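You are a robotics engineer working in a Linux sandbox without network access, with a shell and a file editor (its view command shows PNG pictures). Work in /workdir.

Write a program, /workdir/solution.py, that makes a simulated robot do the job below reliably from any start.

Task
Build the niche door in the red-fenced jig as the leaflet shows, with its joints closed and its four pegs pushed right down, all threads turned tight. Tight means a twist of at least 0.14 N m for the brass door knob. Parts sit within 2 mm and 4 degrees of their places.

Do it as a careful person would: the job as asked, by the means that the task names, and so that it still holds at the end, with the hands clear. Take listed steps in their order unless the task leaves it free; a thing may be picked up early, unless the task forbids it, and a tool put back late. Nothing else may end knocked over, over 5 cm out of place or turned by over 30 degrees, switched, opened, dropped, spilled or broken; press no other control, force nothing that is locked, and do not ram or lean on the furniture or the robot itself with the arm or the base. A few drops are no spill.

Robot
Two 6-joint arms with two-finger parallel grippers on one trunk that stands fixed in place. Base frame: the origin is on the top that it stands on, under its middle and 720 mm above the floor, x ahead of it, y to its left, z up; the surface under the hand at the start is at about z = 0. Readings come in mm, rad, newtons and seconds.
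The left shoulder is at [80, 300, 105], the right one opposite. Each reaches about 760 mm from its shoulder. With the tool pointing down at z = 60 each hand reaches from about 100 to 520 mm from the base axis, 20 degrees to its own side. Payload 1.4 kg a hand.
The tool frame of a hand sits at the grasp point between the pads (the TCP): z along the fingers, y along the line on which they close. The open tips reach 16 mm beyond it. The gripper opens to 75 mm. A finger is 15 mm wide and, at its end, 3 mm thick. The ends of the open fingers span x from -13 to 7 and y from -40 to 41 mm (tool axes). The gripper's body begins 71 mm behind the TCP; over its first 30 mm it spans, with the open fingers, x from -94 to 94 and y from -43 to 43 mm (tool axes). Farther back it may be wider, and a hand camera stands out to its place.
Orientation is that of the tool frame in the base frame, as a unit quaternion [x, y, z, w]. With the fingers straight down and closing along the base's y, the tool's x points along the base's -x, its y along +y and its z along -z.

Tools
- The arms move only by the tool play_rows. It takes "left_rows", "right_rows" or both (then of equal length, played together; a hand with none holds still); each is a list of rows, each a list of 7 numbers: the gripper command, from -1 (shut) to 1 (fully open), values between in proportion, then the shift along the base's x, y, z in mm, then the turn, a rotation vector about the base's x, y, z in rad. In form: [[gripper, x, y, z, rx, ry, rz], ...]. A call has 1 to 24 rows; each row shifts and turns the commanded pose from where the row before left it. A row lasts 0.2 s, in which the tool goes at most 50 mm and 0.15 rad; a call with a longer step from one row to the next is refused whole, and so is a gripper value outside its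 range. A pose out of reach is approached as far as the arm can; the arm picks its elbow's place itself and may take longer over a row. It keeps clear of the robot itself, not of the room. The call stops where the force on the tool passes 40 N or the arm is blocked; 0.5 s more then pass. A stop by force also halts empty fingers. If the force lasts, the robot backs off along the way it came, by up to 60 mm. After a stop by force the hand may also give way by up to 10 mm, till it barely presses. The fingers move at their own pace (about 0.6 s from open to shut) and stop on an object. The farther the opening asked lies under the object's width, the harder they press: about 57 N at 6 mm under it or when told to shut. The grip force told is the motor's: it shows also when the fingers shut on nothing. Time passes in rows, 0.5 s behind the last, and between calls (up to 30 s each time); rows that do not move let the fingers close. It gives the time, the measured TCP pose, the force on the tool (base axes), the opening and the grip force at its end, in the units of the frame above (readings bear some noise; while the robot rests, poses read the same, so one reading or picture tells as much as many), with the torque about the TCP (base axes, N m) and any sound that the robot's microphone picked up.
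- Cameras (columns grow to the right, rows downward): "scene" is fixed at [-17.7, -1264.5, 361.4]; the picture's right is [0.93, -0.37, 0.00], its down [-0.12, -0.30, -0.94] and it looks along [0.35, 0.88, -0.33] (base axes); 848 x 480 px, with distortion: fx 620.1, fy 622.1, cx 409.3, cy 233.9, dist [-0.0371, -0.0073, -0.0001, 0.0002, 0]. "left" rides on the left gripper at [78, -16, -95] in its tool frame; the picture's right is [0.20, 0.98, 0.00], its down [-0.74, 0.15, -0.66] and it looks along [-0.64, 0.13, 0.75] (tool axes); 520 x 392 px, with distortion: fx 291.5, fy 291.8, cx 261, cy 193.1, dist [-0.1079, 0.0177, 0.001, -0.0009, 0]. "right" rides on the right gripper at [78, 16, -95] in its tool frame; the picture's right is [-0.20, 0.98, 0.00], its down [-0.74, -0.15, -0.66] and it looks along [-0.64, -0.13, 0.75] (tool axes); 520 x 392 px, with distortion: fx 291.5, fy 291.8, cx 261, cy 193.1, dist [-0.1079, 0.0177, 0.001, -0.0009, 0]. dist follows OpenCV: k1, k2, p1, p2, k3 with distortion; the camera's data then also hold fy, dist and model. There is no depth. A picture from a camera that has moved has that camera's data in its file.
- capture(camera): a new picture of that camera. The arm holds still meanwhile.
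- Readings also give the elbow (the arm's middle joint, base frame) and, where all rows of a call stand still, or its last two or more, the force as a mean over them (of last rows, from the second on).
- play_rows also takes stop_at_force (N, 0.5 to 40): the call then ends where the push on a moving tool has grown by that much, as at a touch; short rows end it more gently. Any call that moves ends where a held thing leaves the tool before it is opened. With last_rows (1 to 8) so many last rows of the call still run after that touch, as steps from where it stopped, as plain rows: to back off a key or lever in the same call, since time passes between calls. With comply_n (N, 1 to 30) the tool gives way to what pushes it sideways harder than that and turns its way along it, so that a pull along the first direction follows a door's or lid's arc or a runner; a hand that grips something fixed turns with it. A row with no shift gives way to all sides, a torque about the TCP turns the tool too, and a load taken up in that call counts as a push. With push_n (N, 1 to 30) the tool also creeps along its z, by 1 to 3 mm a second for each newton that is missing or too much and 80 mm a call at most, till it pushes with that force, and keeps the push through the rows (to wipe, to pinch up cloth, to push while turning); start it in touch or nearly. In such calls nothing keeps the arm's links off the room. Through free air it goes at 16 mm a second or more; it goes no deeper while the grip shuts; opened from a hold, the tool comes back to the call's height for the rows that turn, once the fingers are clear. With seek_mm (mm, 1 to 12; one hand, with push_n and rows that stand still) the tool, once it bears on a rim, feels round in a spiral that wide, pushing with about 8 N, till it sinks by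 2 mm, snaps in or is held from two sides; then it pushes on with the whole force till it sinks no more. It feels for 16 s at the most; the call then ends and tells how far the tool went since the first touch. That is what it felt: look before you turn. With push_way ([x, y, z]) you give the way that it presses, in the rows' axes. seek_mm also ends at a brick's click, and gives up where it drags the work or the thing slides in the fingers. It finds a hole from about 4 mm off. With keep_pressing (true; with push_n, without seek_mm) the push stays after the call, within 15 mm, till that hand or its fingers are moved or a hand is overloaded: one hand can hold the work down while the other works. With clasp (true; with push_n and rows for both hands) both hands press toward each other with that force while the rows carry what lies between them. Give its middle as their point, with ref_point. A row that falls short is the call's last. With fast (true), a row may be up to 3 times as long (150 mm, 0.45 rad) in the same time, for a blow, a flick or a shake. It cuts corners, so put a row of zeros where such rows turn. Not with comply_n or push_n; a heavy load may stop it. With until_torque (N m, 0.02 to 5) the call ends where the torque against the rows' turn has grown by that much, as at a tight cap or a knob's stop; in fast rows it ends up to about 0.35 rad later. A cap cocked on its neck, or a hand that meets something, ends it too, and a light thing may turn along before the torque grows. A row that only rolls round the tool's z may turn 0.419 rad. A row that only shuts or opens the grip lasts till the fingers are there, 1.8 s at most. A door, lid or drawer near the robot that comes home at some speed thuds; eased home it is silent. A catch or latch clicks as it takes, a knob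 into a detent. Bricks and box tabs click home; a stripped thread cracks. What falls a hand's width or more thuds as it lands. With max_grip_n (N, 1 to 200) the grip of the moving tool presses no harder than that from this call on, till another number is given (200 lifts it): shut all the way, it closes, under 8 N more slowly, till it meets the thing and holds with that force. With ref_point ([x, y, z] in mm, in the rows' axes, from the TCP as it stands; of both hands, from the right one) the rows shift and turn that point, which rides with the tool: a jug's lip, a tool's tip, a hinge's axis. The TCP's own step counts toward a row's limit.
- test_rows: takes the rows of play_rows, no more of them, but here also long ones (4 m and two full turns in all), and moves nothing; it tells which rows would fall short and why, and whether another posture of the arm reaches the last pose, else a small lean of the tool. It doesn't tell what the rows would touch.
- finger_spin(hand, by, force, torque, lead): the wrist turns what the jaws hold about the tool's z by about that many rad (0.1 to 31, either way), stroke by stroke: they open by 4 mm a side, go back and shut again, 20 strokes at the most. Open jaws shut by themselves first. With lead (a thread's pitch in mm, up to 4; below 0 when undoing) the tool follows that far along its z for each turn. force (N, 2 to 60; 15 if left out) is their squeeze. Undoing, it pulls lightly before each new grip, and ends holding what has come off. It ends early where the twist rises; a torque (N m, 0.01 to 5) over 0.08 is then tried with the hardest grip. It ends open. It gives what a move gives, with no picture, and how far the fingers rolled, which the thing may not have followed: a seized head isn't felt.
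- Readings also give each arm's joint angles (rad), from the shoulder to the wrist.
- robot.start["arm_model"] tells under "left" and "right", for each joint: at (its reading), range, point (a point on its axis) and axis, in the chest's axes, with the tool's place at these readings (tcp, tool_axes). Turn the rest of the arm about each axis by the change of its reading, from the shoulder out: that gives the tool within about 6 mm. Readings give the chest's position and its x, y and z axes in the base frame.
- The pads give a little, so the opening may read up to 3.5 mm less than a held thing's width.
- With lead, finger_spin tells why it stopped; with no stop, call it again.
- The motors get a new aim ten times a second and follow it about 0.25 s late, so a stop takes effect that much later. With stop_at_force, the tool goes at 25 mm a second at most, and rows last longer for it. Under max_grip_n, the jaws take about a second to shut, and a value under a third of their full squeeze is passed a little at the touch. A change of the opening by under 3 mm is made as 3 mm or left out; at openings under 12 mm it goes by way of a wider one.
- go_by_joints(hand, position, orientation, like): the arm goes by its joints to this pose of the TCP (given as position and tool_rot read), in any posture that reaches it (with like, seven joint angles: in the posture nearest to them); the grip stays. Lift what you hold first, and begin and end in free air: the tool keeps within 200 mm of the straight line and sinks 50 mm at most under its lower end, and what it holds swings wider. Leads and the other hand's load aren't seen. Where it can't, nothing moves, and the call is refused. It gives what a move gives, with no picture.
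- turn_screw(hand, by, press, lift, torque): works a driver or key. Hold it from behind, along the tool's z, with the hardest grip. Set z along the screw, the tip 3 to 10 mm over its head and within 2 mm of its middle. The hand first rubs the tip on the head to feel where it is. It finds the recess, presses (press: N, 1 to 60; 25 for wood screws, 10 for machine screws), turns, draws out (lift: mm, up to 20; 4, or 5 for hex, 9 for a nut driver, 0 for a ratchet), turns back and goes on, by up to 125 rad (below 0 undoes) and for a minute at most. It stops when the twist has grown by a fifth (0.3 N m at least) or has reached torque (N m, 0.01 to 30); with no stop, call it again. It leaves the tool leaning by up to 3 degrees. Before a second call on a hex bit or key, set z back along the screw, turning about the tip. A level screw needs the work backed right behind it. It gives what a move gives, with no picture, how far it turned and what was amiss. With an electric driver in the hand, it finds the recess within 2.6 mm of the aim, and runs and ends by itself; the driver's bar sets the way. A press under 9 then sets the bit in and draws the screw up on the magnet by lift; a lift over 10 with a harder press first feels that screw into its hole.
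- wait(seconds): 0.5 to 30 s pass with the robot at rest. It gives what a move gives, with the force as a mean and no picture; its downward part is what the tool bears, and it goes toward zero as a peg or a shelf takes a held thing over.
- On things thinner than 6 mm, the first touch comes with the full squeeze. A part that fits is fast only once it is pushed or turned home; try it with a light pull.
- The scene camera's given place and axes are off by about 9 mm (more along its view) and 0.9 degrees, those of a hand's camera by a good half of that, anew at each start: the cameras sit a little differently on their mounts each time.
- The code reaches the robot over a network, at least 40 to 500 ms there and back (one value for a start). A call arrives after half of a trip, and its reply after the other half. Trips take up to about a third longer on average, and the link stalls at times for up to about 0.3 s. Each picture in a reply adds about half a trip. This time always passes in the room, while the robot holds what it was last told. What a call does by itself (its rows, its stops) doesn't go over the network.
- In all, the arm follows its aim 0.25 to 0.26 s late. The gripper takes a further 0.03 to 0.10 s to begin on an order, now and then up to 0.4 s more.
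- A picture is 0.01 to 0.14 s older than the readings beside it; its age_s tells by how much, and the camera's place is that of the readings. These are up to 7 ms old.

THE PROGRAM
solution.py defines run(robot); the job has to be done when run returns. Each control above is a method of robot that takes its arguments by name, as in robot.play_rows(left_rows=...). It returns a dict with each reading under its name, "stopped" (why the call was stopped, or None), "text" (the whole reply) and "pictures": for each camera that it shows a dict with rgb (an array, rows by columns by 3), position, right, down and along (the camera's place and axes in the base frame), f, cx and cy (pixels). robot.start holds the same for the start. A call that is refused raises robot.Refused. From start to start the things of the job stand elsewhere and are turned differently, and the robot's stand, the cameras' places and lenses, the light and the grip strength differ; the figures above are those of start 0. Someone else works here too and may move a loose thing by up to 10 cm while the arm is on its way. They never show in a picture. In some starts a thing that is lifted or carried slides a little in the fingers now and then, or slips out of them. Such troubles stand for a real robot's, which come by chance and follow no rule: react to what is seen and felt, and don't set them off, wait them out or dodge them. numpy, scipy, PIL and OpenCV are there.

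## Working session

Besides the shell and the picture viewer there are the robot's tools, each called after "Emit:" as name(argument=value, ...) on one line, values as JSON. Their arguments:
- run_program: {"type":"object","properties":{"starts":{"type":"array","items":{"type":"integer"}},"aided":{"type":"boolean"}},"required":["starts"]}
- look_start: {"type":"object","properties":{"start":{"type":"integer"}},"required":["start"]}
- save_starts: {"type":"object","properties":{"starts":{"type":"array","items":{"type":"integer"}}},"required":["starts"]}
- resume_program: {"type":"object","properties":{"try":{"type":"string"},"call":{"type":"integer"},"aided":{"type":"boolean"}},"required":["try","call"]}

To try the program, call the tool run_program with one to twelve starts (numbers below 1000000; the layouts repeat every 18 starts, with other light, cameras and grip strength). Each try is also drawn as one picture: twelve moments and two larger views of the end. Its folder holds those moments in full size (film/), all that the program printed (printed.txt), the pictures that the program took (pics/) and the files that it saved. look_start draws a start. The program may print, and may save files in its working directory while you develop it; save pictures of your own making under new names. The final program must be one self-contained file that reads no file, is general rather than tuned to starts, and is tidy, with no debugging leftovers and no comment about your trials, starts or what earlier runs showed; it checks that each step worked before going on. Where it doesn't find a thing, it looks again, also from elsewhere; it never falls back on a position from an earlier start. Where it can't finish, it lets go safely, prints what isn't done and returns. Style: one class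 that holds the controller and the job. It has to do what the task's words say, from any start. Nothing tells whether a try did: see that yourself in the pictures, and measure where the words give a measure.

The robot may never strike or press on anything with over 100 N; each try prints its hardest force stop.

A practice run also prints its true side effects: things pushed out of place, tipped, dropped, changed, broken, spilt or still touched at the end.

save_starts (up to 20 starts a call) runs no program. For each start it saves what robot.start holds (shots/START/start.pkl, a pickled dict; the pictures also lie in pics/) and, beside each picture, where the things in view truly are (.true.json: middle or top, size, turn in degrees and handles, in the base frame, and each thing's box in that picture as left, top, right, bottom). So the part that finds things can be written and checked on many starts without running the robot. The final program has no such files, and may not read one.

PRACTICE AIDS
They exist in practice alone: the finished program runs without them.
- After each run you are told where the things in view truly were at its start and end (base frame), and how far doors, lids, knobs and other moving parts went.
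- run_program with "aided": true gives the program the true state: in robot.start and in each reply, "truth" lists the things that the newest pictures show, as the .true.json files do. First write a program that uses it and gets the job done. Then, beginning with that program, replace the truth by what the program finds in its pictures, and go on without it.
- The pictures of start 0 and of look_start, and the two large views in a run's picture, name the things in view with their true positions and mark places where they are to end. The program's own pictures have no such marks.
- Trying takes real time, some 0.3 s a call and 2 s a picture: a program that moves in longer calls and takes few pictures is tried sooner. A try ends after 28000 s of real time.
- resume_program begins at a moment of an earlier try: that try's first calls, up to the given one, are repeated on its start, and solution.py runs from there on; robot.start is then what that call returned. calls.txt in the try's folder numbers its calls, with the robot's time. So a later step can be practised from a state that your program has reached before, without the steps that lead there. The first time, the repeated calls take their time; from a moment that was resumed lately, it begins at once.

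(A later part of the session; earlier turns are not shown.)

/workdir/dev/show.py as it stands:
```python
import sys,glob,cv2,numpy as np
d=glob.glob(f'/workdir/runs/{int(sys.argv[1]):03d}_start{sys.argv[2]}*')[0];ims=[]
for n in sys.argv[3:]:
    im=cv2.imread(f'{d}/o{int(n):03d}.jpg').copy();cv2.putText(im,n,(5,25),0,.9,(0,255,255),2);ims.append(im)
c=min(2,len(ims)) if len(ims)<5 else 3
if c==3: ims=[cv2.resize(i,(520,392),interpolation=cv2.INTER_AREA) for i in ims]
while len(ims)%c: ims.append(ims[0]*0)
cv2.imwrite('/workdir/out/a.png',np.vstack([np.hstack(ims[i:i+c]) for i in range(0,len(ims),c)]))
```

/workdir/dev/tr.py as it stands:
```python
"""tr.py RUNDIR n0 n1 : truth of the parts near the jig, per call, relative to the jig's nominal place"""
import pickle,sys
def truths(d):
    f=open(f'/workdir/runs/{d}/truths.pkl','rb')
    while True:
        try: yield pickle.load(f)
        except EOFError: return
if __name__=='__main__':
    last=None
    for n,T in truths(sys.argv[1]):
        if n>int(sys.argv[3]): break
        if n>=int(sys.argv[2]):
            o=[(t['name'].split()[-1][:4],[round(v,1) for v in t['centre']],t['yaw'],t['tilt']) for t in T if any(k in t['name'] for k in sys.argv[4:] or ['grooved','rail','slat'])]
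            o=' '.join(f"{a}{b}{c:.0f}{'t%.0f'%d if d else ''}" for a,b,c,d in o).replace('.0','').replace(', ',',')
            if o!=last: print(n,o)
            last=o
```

```bash
cd /workdir; export OMP_NUM_THREADS=1 OPENBLAS_NUM_THREADS=1; grep -n "checkpoint\|Trying\|^plan \|^hold\|search\|found\|hover\|depth" runs/029_start17/log.txt | tr -s ' ' | cut -c1-170; python dev/lt.py 029_start17 552 600 peg | cut -c1-200
```

```text
1:checkpoint peg2 call 516
2:plan peg [353.06 -57.72 -0.07 5.28] right cost 0.9 goal 2 rest None take [ 0. -0. 37.8 0. -0. 135. ] 0.1 s
18:Trying again: DROP peg w0.0 [344.0, -74.0, 18.0] yaw 4.0 tilt 0.
19:checkpoint peg2_1 call 529
21:search peg [330. -97. 46.]
64:found [ 339. -76. 0. 0. -0. -103.]
65:plan peg [ 339.19 -76.1 0.01 -103.46] right cost 0.8 goal 2 rest None take [ 0. 0. 37.8 0. -0. -120. ] 0.0 s
75:Trying again: DROP peg w0.0 [278.0, -151.0, 49.0] yaw -61.0 tilt 0.
76:checkpoint peg2_2 call 551
77:search peg [ 256. -163. 52.]
121:found [ 272. -152. 31. 0. 0. -161.]
122:plan peg [ 272.34 -152.01 31.23 -160.87] right cost 0.9 goal 2 rest None take [ 0. -0. 37.8 0. -0. 120. ] 0.0 s
136:hold peg True [-0.2 -0. 0.9 0. -0.3 0. ]
144:hover [-0. 0.5 23.4 -0.2 -0. -0.1]
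159:depth [ 0.8 -0.2 -1.9 0. 0. 0. ]
175:search peg [ 231. -174. 13.]
210:found [268. 364. 5. 14. 90. 12.]
212:checkpoint peg2_3 call 627
213:plan peg [373.29 -6.51 0.08 4.33] right cost 1.1 goal 2 rest None take [ -0. 0. 37.8 0. -0. -60. ] 0.0 s
228:hold peg True [-0.8 -0.1 -0.5 -0. 0. -0. ]
233:hover [ 0.6 2.3 33.5 1. -0.8 0.1]
308:Trying again: the right arm was stopped: stopped in row 3 (right hand): the force on the tool passed its limit at 41 N (the readings are from after the stop); the com
309:checkpoint peg2_4 call 680
316:hold peg False [ 0. 0. 0. 0. -0. 0.]
324:plan peg [ 171.41 -108.15 -0.01 28.78] right cost 0.8 goal 2 rest None take [-0. 0. 37.8 0. -0. 0. ] 0.0 s
338:hold peg True [ 0.4 -0.1 0.4 0. -0.1 -0. ]
343:hover [ 0.3 -0.1 32.7 0.3 -0.3 -0. ]
435:depth [-29.9 -15.9 -9.5 0. 0. 0. ]
453:search peg [ 235. -176. 9.]
484:found [ 148. -150. 5. -179. 90. 58.]
486:checkpoint peg2_5 call 776
487:plan peg [ 148.08 -149.53 5. 58.38] left cost 4.2 goal 15 rest None take [ -12.02 -0. 1.21 180. -50. -180. ] 0.0 s
508:hold peg False [0. 0. 0. 0. 0. 0.]
509:Trying again: the peg does not show in the fingers.
516:hold peg False [0. 0. 0. 0. 0. 0.]
#552 r n24 F[1.7 0.3 0.4] w0.0  T: peg[484,88,5]-87t90 peg[378,-5,18]108 peg[278,-151,49]-61 peg[443,-173,32]-162
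#553 r n13 F[1.5 -0.1 0.] w0.0
#554 l n24 F[-1.4 0.3 -0.9] w0.0
#555 l n18 F[-0.7 0.4 -0.3] w0.0
#557 l n16 F[0.2 0.6 -0.1] w0.0
#559 l n24 F[0. -0.4 0.5] w0.0
#560 l n24 F[0. 0.5 0.5] w0.0
#561 l n2 F[0.3 0.8 -0.9] w0.0
#562 r n24 F[-1. -0.1 -0.4] w0.0
#563 r n13 F[0.3 0.2 -0.4] w0.0
weak [(rail,111,0.15),(rail,104,0.22),(slat,195,0.45)]
weak [(slat,195,0.43)]
#556 look l dtool [0.68 -0.23 0.28 -0.04 -0.18 0.1] [(jig,435,0.89),(groo,185,0.96),(stud,133,0.99),(knob,14,1.0),(leaf,76,0.99),(slat,190,0.72),(slat,221,0.84),(peg,25,1.0),(peg,19,1.0)]
#564 look r dtool [-0.21 0.18 0.2 0.02 0.01 -0.04] [(jig,444,0.96),(groo,136,0.9),(stud,189,0.91),(knob,36,0.97),(leaf,72,1.0),(rail,120,0.98),(rail,113,0.51),(slat,272,0.79),(slat,274,0.99),(slat,219
weak [(rail,113,0.15),(rail,77,0.15)]
#558 look l dtool [0.11 0.43 -0.43 0.25 0.08 -0.07] [(jig,813,0.85),(groo,150,0.92),(stud,217,0.93),(leaf,85,0.99),(slat,228,0.91),(slat,261,0.7),(slat,144,0.96),(peg,29,1.0),(peg,19,1.0)]
weak [(peg,34,0.24)]
weak [(peg,42,0.17)]
weak [(peg,35,0.26)]
weak [(peg,49,0.43)]
weak [(peg,51,0.31)]
weak [(peg,35,0.26)]
weak [(peg,24,0.4)]
weak [(peg,49,0.27)]
weak [(peg,35,0.4)]
weak [(peg,49,0.37)]
weak [(peg,13,0.38)]
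weak [(peg,32,0.3)]
weak [(peg,37,0.3)]
weak [(peg,46,0.35)]
weak [(peg,12,0.42)]
weak [(peg,35,0.26)]
weak [(peg,43,0.47)]
weak [(peg,47,0.38)]
weak [(peg,50,0.42)]
weak [(peg,45,0.09)]
weak [(peg,41,0.15)]
#564 look r dtool [-0.02 -0.05 0.11 0. 0.01 0.] [(jig,434,0.97),(groo,127,0.96),(stud,189,0.91),(knob,36,0.97),(leaf,72,1.0),(rail,120,0.98),(rail,113,0.51),(slat,272,0.79),(slat,274,0.99),(slat,219,0
weak [(rail,114,0.15),(rail,105,0.22),(slat,194,0.42)]
weak [(slat,193,0.42)]
#556 look l dtool [0.3 -0.15 0.21 -0.05 -0.1 0.07] [(jig,434,0.89),(groo,183,0.97),(stud,134,0.99),(knob,14,1.0),(leaf,76,0.99),(slat,190,0.73),(slat,205,0.9),(peg,41,1.0),(peg,24,1.0),(peg,19,1.0)]
weak [(rail,113,0.15),(rail,77,0.15)]
#558 look l dtool [-0.14 0.3 -0.32 0.16 0.05 -0.04] [(jig,813,0.84),(groo,150,0.92),(stud,217,0.93),(leaf,85,0.99),(slat,227,0.91),(slat,261,0.7),(slat,144,0.96),(peg,32,0.81),(peg,29,1.0),(peg,19,1.0
found [272. -152. 31. 0. 0. -161.]
plan peg [272.34 -152.01 31.23 -160.87] right cost 0.9 goal 2 rest None take [0. -0. 37.8 0. -0. 120.] 0.0 s
#565 r n13 F[-0.2 0.4 -0.2] w30.0
#566 look r dtool [-0.08 0.25 -0.35 -0.03 0.02 0.29] [(jig,419,0.88),(groo,159,0.97),(stud,86,0.99),(leaf,17,1.0),(rail,113,0.68),(rail,54,0.53),(slat,146,0.97),(slat,134,0.96),(slat,109,0.96),(peg,32
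#567 r n1 F[-1.5 0.2 -0.5] w30.0
#568 r n3 F[-0.6 0. 0.8] w30.0
weak [(rail,114,0.42)]
#569 look r dtool [0.25 -0.15 -0.2 -0.05 0.03 -0.] [(jig,446,0.93),(groo,147,0.95),(stud,65,0.94),(leaf,15,0.93),(rail,17,0.94),(slat,133,0.98),(slat,101,0.88),(slat,96,0.98),(peg,48,1.0),(peg,13,0.77
#570 r n1 F[-0.1 0.2 0.4] w30.0
#571 r n1 F[0.5 0.2 -0.3] w30.0
#572 r n1 F[-0.7 -0.2 -0.4] w30.0
#573 r n1 {max_grip_n: 200} F[-0.3 -0.2 -0.8] w7.8  T: peg[278,-152,49]-60
#574 r n2 F[0.4 0.5 0.] w7.8  T: peg[277,-151,67]-60
#575 r n13 F[0.2 0.3 -0.6] w7.8  T: peg[238,-174,70]11
#576 look r dtool [0.35 0.4 -0.13 -0.07 -0.01 0.05] [(jig,238,0.91),(groo,90,0.9),(stud,56,0.95),(leaf,27,0.96),(rail,87,1.0),(rail,106,0.86),(slat,223,0.82),(slat,257,0.98),(slat,221,0.98),(peg,17,1.
hold peg True [-0.2 -0. 0.9 0. -0.3 0.]
#577 r n2 F[0.2 0.2 1.1] w7.8  T: peg[236,-174,59]11
#578 r n1 F[0.7 0.6 0.2] w7.8  T: peg[235,-173,56]11t1
#579 look r dtool [-0.19 0.4 -0.04 -0.07 0.02 0.03] [(jig,229,0.94),(groo,76,0.88),(stud,41,0.88),(leaf,24,0.96),(rail,83,0.99),(rail,105,0.99),(slat,223,0.87),(slat,225,0.99),(slat,204,0.98),(peg,11,
#580 r n1 F[0. 0.1 -0.1] w7.8
#581 r n1 F[0.4 0.2 0.] w7.8
#582 r n1 F[0. 0.4 0.1] w7.8  T: peg[235,-173,57]11
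#583 look r dtool [0.03 0.01 -0.01 0.05 0.02 -0.05] [(jig,232,0.94),(groo,75,0.91),(stud,45,0.91),(leaf,25,1.0),(rail,83,1.0),(rail,105,0.95),(slat,224,0.88),(slat,227,0.98),(slat,205,0.96),(peg,13,0.
hover [-0. 0.5 23.4 -0.2 -0. -0.1]
#584 r n1 F[1.1 1.2 0.3] w7.8  T: peg[236,-173,54]11
#585 r n1 F[2. 1.7 0.5] w7.8  T: peg[235,-174,52]12
#586 r n2 F[-0.4 0.3 0.2] w7.8  T: peg[235,-174,49]11
lean [0. 0. 14.5] [0 0 0] 0.0 [-0.1 0.1 14.9 0.1 -0.2 0.1]
#587 r n1 F[-0.9 0.5 0.1] w7.8  T: peg[236,-173,47]12t1
lean [-0.1 0.1 14.9] [0. 0. -2.5] 0.0 [0.4 0.2 13.3 0. 0.1 0.1]
#588 r n1 F[1. 2.4 -0.2] w7.8  T: peg[236,-173,45]12t1
lean [0.4 0.2 13.3] [0. 0. -2.5] 0.0 [0.7 0.3 11.2 -0.1 0.3 0.2]
#589 r n2 F[-0.4 -0.1 0.] w7.8  T: peg[236,-174,40]12t1
lean [0.7 0.3 8.2] [0. 0. -2.5] 0.0 [0.8 -0.3 5.9 0. 0.2 0.1]
#590 r n4 F[0.3 0.4 5.2] w7.8  T: peg[236,-174,32]12t1
lean [0.8 -0.3 0.] [0 0 -5] 0.0 [0.8 -0.2 -1.6 0. 0.2 0.1]
#591 r n2 F[-0.6 0.2 8.5] w7.8  T: peg[236,-174,32]11t1
lean [0.8 -0.2 -0.] [0 0 -10] 0.0 [0.8 -0.2 -1.9 0. 0.2 -0.1]
depth [0.8 -0.2 -1.9 0. 0. 0.]
#592 r n2 F[0.7 0.2 1.4] w7.8
lean [0.8 -0.2 -1.9] [0 0 -1] 0.0 [0.7 -0.2 -1.3 0. 0.2 -0.1]
#593 r n1 F[0.3 1. 0.] w7.8
#594 r n1 {max_grip_n: 200} F[-0.5 0.6 0.3] w23.9  T: peg[236,-174,32]11
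#595 r n3 F[-0.6 0. 0.1] w23.9
#596 look r dtool [-0.02 0.65 0.18 0.07 0.02 0.1] [(jig,295,0.95),(groo,58,0.93),(stud,42,0.93),(leaf,21,1.0),(rail,83,1.0),(rail,89,0.98),(slat,227,0.9),(slat,227,0.99),(slat,94,0.96),(peg,25,0.8)]
#597 r n13 F[-0.5 -0.4 -0.2] w0.0
weak [(rail,110,0.34)]
#598 look r dtool [0.5 0.64 0.1 -0.03 0.02 0.16] [(jig,277,0.99),(groo,131,1.0),(stud,197,0.94),(knob,31,0.97),(leaf,89,1.0),(rail,51,1.0),(slat,273,0.74),(slat,275,0.99),(slat,215,0.98),(peg,18,1.0),
#599 r n24 F[-0.5 -0.8 0.7] w0.0
#600 r n6 F[0.3 0. -0.7] w0.0
```

```bash
cd /workdir; export OMP_NUM_THREADS=1 OPENBLAS_NUM_THREADS=1; sed -n 163,212p runs/029_start17/log.txt | grep -v "^#[0-9]* t\|weak \[('peg', [0-9]*, [0-9.]*)\]$" | tr -d "' " | cut -c1-330; grep -h "peg\|knob" runs/029_start17/log.txt | grep -c look; python dev/show.py 29 17 596 598 $(grep -o "^#[0-9]* look" runs/029_start17/log.txt | tr -dc '0-9\n' | awk '$1>598 && $1<628' | sort -un | head -4)
```

```text
#596lookrdtool[-0.020.650.180.070.020.1][(jig,295,0.95),(groo,58,0.93),(stud,42,0.93),(leaf,21,1.0),(rail,83,1.0),(rail,89,0.98),(slat,227,0.9),(slat,227,0.99),(slat,94,0.96),(peg,25,0.8)]
weak[(rail,110,0.34)]
#598lookrdtool[0.50.640.1-0.030.020.16][(jig,277,0.99),(groo,131,1.0),(stud,197,0.94),(knob,31,0.97),(leaf,89,1.0),(rail,51,1.0),(slat,273,0.74),(slat,275,0.99),(slat,215,0.98),(peg,18,1.0),(peg,31,1.0)]
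weak[(rail,87,0.15),(rail,111,0.15)]
#603lookldtool[-0.02-0.550.47-0.27-0.-0.1][(jig,261,0.96),(groo,115,0.99),(stud,200,0.92),(leaf,73,0.97),(slat,228,0.99),(slat,276,0.9),(slat,160,0.71),(peg,25,1.0)]
searchpeg[231.-174.13.]
weak[(rail,58,0.15),(slat,200,0.47)]
weak[(slat,200,0.46)]
#605lookldtool[-0.22-0.5-0.110.02-0.04-0.08][(jig,473,0.91),(groo,168,0.98),(stud,140,1.0),(leaf,71,1.0),(rail,94,1.0),(slat,201,0.8),(slat,163,0.67),(peg,25,1.0)]
weak[(rail,112,0.15)]
#607lookldtool[0.170.45-0.10.110.110.04][(jig,754,0.87),(groo,142,0.91),(stud,215,0.95),(leaf,78,0.99),(rail,52,0.96),(slat,208,0.91),(slat,233,0.68),(slat,40,0.85),(peg,32,1.0),(peg,16,1.0)]
weak[(studdedstile,230,0.39),(rail,114,0.15)]
weak[(studdedstile,230,0.39)]
#613lookrdtool[-0.990.050.760.44-0.29-0.08][(jig,467,0.65),(groo,153,0.77),(knob,20,0.95),(leaf,70,1.0),(rail,116,0.61),(slat,268,0.82),(slat,273,0.99),(slat,219,0.99),(peg,19,1.0),(peg,46,0.96),(peg,14,1.0)]
#623lookrdtool[-0.09-0.89-0.23-0.030.15-0.21][(jig,363,0.99),(groo,144,0.97),(stud,168,0.98),(knob,28,0.86),(leaf,63,0.98),(rail,54,1.0),(rail,57,0.86),(slat,280,0.75),(slat,279,0.99),(slat,212,1.0),(peg,17,1.0),(peg,51,1.0),(peg,20,1.0)]
#625lookrdtool[-0.03-0.47-0.51-0.130.030.01][(jig,289,0.98),(groo,184,0.93),(leaf,46,1.0),(rail,23,0.96),(rail,60,1.0),(slat,228,0.76),(slat,16,0.81),(slat,172,0.9),(peg,28,1.0),(peg,12,0.75)]
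#627lookrdtool[-0.330.930.06-0.07-0.070.11][(jig,351,0.89),(groo,104,0.9),(stud,211,0.9),(knob,11,1.0),(leaf,32,1.0),(rail,121,0.88),(rail,113,0.86),(slat,279,0.77),(slat,279,0.99),(slat,223,0.99),(peg,28,1.0)]
weak[(rail,113,0.15),(slat,62,0.44)]
weak[(slat,62,0.44)]
#618lookldtool[-0.140.360.10.09-0.11-0.1][(jig,696,0.87),(groo,126,0.96),(stud,141,0.96),(leaf,64,1.0),(slat,31,0.97),(peg,15,0.87),(peg,30,1.0),(peg,20,1.0)]
#625lookrdtool[0.09-0.46-0.38-0.070.02-0.01][(jig,289,0.98),(groo,183,0.93),(leaf,46,1.0),(rail,23,0.96),(rail,60,1.0),(slat,228,0.76),(slat,16,0.75),(slat,172,0.9),(peg,51,0.57),(peg,28,1.0),(peg,12,0.75)]
found[268.364.5.14.90.12.]
peg[34.3538.4-8.71.690.-1.5]
checkpointpeg2_3call627
54
```

View /workdir/out/a.png

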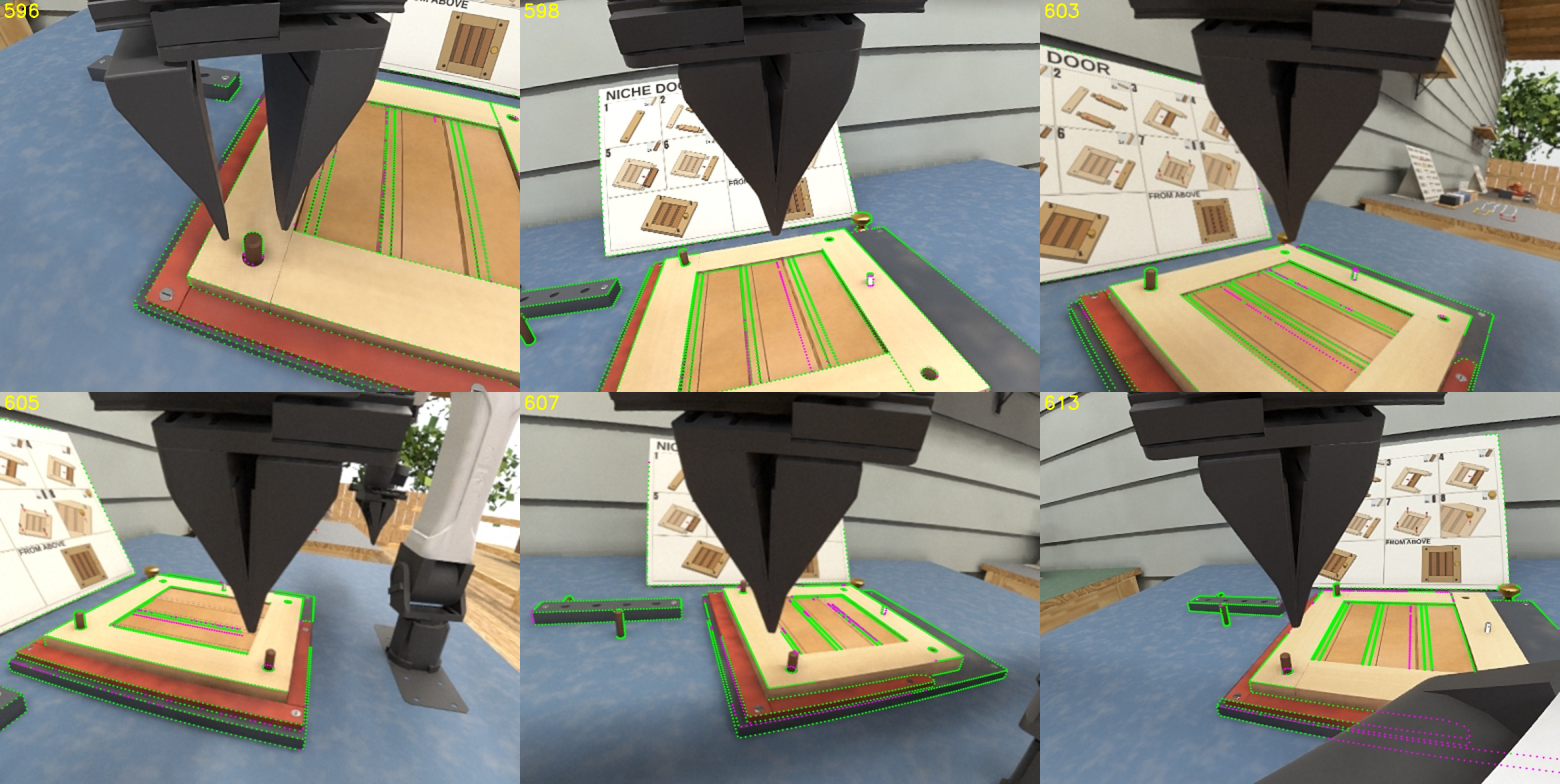

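```bash
cd /workdir; export OMP_NUM_THREADS=1 OPENBLAS_NUM_THREADS=1; python dev/lt.py 029_start17 638 681 peg | grep -v "look\|^weak" | cut -c1-150 | awk 'NR<16 || NR>62'; echo; python dev/lt.py 029_start17 776 800 peg | grep -v "^weak" | cut -c1-170; ls runs/029_start17/v7[7-9]*.pkl runs/029_start17/v8*.pkl| sed 's/.*\/v//;s/.pkl//' | tr '\n' ' '
```

```text
hold peg True [-0.8 -0.1 -0.5 -0. 0. -0.]
#639 r n2 F[-0.1 0.5 9.1] w7.8  T: peg[484,88,5]-87t90 peg[236,-172,67]-166t1 peg[236,-174,31]12t1 peg[443,-173,32]-162
#641 r n2 F[0. -0.4 14.8] w7.8  T: peg[236,-174,31]11t1
hover [0.6 2.3 33.5 1. -0.8 0.1]
#643 r n2 F[0.4 0.4 24.8] w7.8  T: peg[236,-174,31]12
#644 r n6 F[-0.4 0.3 36.3] w8.0  T: peg[237,-172,66]-166 peg[236,-174,30]12
lean [0. 0. 14.5] [0 0 0] 0.0 [-0.2 0.8 26.3 0.6 -0.2 -0.2]
#645 r n3 F[1. -0.7 29.2] w8.0  T: peg[237,-171,67]-166t1 peg[236,-174,31]12t1
lean [-0.2 0.8 26.3] [0. 0. -2.5] 0.0 [-0.2 1.4 27.1 0.1 0.3 -0.1]
#646 r n4 F[-0.1 1.5 27.5] w8.0  T: peg[237,-172,67]-166t1
lean [1. 0. 27.1] [1.4 0. -2.5] 0.0 [1.2 0.5 27.7 0.3 0. -0.3]
#647 r n6 F[0.7 0.5 28.5] w8.0  T: peg[237,-172,67]-166 peg[236,-174,31]12
lean [-1. 0. 27.1] [-1.4 -0. -2.5] 0.0 [-1.2 0.8 27. 0.5 -0.1 -0.2]
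#648 r n5 F[-1.2 1.1 28.7] w8.0  T: peg[236,-174,31]12t1
lean [0. 0. 27.1] [0.8 0. -2.5] 0.0 [0.9 0.4 27.1 0.2 -0. -0.3]
lean [0. 0. 26.5] [0.6 0.6 -2.5] 0.0 [0.7 -0. 26.8 -0.1 0.3 -0.2]
#673 r n2 F[0.8 1.9 28.9] w8.0  T: peg[237,-172,67]-166t1
lean [0.7 -0. 26.8] [0. 0. -2.5] 0.0 [0.6 -0.3 26.8 -0.2 0.3 -0.2]
#674 r n3 F[1.1 0.4 28.1] w8.0
lean [-0.4 0.9 26.8] [-0.7 1.8 -2.5] 0.0 [-0.3 1.6 26.7 0. 0.4 -0.1]
#675 r n6 F[-0.2 3. 28.] w8.1  T: peg[237,-173,67]-165t1 peg[236,-175,31]13t1
lean [0.4 -0.9 26.8] [0.7 -1.8 -2.5] 0.0 [1.3 -1.3 26.9 -0.4 0.4 -0.2]
#676 r n4 F[1.2 0.7 29.] w8.0  T: peg[237,-173,67]-166t1 peg[236,-174,31]13t1
lean [0. 0. 26.8] [-0.3 0.7 -2.5] 0.0 [0.8 -0.3 26.7 0.1 0.4 -0.2]
#677 r n2 F[0.4 1.5 28.4] w8.0
lean [0.8 -0.3 26.7] [0. 0. -2.5] 0.0 [1. -0.8 26.8 -0.1 0.4 -0.2]
#678 r n5 F[1.7 0.4 21.7] w8.1  T: peg[233,-174,67]-165t4 peg[234,-175,31]13t4
lean [-1. 0. 26.8] [-2. 0. -2.5] 0.0 [-4.4 -0.7 20.4 -0.6 1.5 -0.1]
#679 r n4 F[0.9 0.2 22.9] w8.1  T: peg[231,-175,66]-165t8 peg[234,-175,30]13t8
lean [-4.4 -0.7 20.4] [0. 0. -2.5] 0.0 [-5.1 -2. 14.3 -1.2 1.4 -0.3]
#680 r n3 F[0.8 -0.4 0.7] w8.1 stopped in row 3 (right hand): the force on the tool passed its limit at 41 N (the readings are from after the stop); t
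Trying again: the right arm was stopped: stopped in row 3 (right hand): the force on the tool passed its limit at 41 N (the readings are from after th
checkpoint peg2_4 call 680
#681 r n3 F[-0.6 0.6 -0.3] w8.1  T: peg[231,-176,90]-165t8

#776 look r dtool [-0.48 -0.41 0.06 -0.09 0.01 -0.11] [(jig,529,0.96),(groo,145,0.93),(stud,231,0.93),(knob,32,0.97),(leaf,69,1.0),(rail,116,1.0),(rail,113,1.0),(slat,259
#770 look l dtool [0.57 0.43 -0.08 0.12 0.05 0.15] [(jig,821,0.87),(groo,145,0.92),(stud,218,0.93),(leaf,80,0.99),(slat,214,0.93),(slat,240,0.66),(slat,154,0.94),(peg,16,
#768 look l dtool [-0.24 -0.17 -0.04 -0.04 -0.11 -0.06] [(jig,515,0.92),(groo,184,0.97),(stud,137,0.99),(leaf,71,1.0),(slat,194,0.66),(slat,268,0.97),(peg,27,0.89),(peg,3
#770 look l dtool [0.51 0.28 0.01 0.09 0.05 0.16] [(jig,821,0.87),(groo,145,0.93),(stud,218,0.94),(leaf,80,0.99),(slat,214,0.93),(slat,241,0.67),(slat,154,0.94),(peg,27,0
#776 look r dtool [-0.02 -0.05 0.01 -0. 0. 0.] [(jig,529,0.95),(groo,147,0.94),(stud,231,0.93),(knob,32,0.97),(leaf,69,1.0),(rail,116,1.0),(rail,114,1.0),(slat,262,0.85),
found [148. -150. 5. -179. 90. 58.]
peg [-82.8 27.9 -9.1 92.9 50.3 -92.9]
checkpoint peg2_5 call 776
plan peg [148.08 -149.53 5. 58.38] left cost 4.2 goal 15 rest None take [-12.02 -0. 1.21 180. -50. -180.] 0.0 s
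#777 r n24 F[-0.1 -0.1 0.6] w0.0  T: peg[484,88,5]-87t90 peg[144,-164,5]148t90 peg[236,-176,32]17 peg[443,-173,32]-162
#778 r n13 F[0.5 0.9 0.] w0.0
#779 l n24 F[-0.5 0.8 -0.6] w30.0
#780 l n23 F[1.2 -1. -0.1] w30.0
#781 look l dtool [0.93 0.15 -0.15 0.01 -0.11 0.31] [(jig,222,0.78),(groo,36,0.89),(stud,59,1.0),(slat,26,0.65),(peg,48,1.0)]
#782 l n1 F[0.3 1.2 0.2] w30.0
#783 l n1 F[-0.9 0.1 -0.2] w30.0
#784 l n3 F[0.1 -2.6 0.9] w30.0
#785 look l dtool [-0.59 -0.54 -0.1 0.02 -0. -0.06] [(jig,222,0.67),(groo,34,0.88),(stud,21,0.62),(rail,85,0.8),(slat,21,0.71),(slat,25,0.64),(peg,23,0.87)]
#786 l n1 F[0.4 -0.4 0.4] w30.0
#787 l n1 F[1.7 -1.5 -0.8] w30.0
#788 l n1 F[0. 0.7 0.3] w30.0
#789 l n1 {max_grip_n: 200} F[-0.9 0.1 -0.4] w7.8  T: peg[143,-163,5]148t90
#790 l n2 F[-0.2 0. -0.3] w7.8  T: peg[143,-164,19]150t90
#791 l n24 F[-1.2 0.8 0.2] w7.8  T: peg[198,-168,71]14t157
#792 l n10 F[-0.6 0. 0.] w7.8  T: peg[234,-176,76]32t180
#793 look l dtool [-1.22 -0.24 1.01 -0.05 0.01 -0.31] [(jig,58,0.93),(groo,55,0.96),(stud,18,1.0),(rail,52,0.98),(slat,139,0.99),(slat,104,0.99),(slat,222,1.0)]
#793 look l dtool [-0.01 0. 0.16 0.03 -0. -0.02] [(jig,58,0.93),(groo,56,0.96),(stud,18,1.0),(rail,52,0.98),(slat,139,0.99),(slat,104,0.99),(slat,223,1.0)]
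hold peg False [0. 0. 0. 0. 0. 0.]
Trying again: the peg does not show in the fingers.
#794 l n3 F[-1. -0.5 0.6] w7.8  T: peg[234,-175,95]32t179
#795 l n7 F[1.6 -0.2 0.8] w7.8  T: peg[179,-109,39]18t179
#796 look l dtool [1.22 0.21 0.06 -0.01 -0.08 0.1] [(groo,59,0.85),(rail,9,1.0)]
#796 look l dtool [0.05 0.04 0.02 0. -0.03 -0.01] [(groo,58,0.86),(rail,8,1.0)]
hold peg False [0. 0. 0. 0. 0. 0.]
#797 l n3 F[0.1 0.7 -0.3] w7.8  T: peg[176,-109,24]18t180
#798 l n1 F[-0.4 0.5 0.2] w7.8  T: peg[176,-110,23]18t180
#799 l n1 F[-0.8 0.3 -0.5] w7.8  T: peg[174,-108,22]17t179
#800 l n1 F[3.1 -1. 0.1] w7.8  T: peg[175,-109,21]17t180
770 776 781 785 793 796 804 
```

```bash
cd /workdir; export OMP_NUM_THREADS=1 OPENBLAS_NUM_THREADS=1; python dev/show.py 29 17 618 625 781 785 793 804
```

```text
(no output)
```

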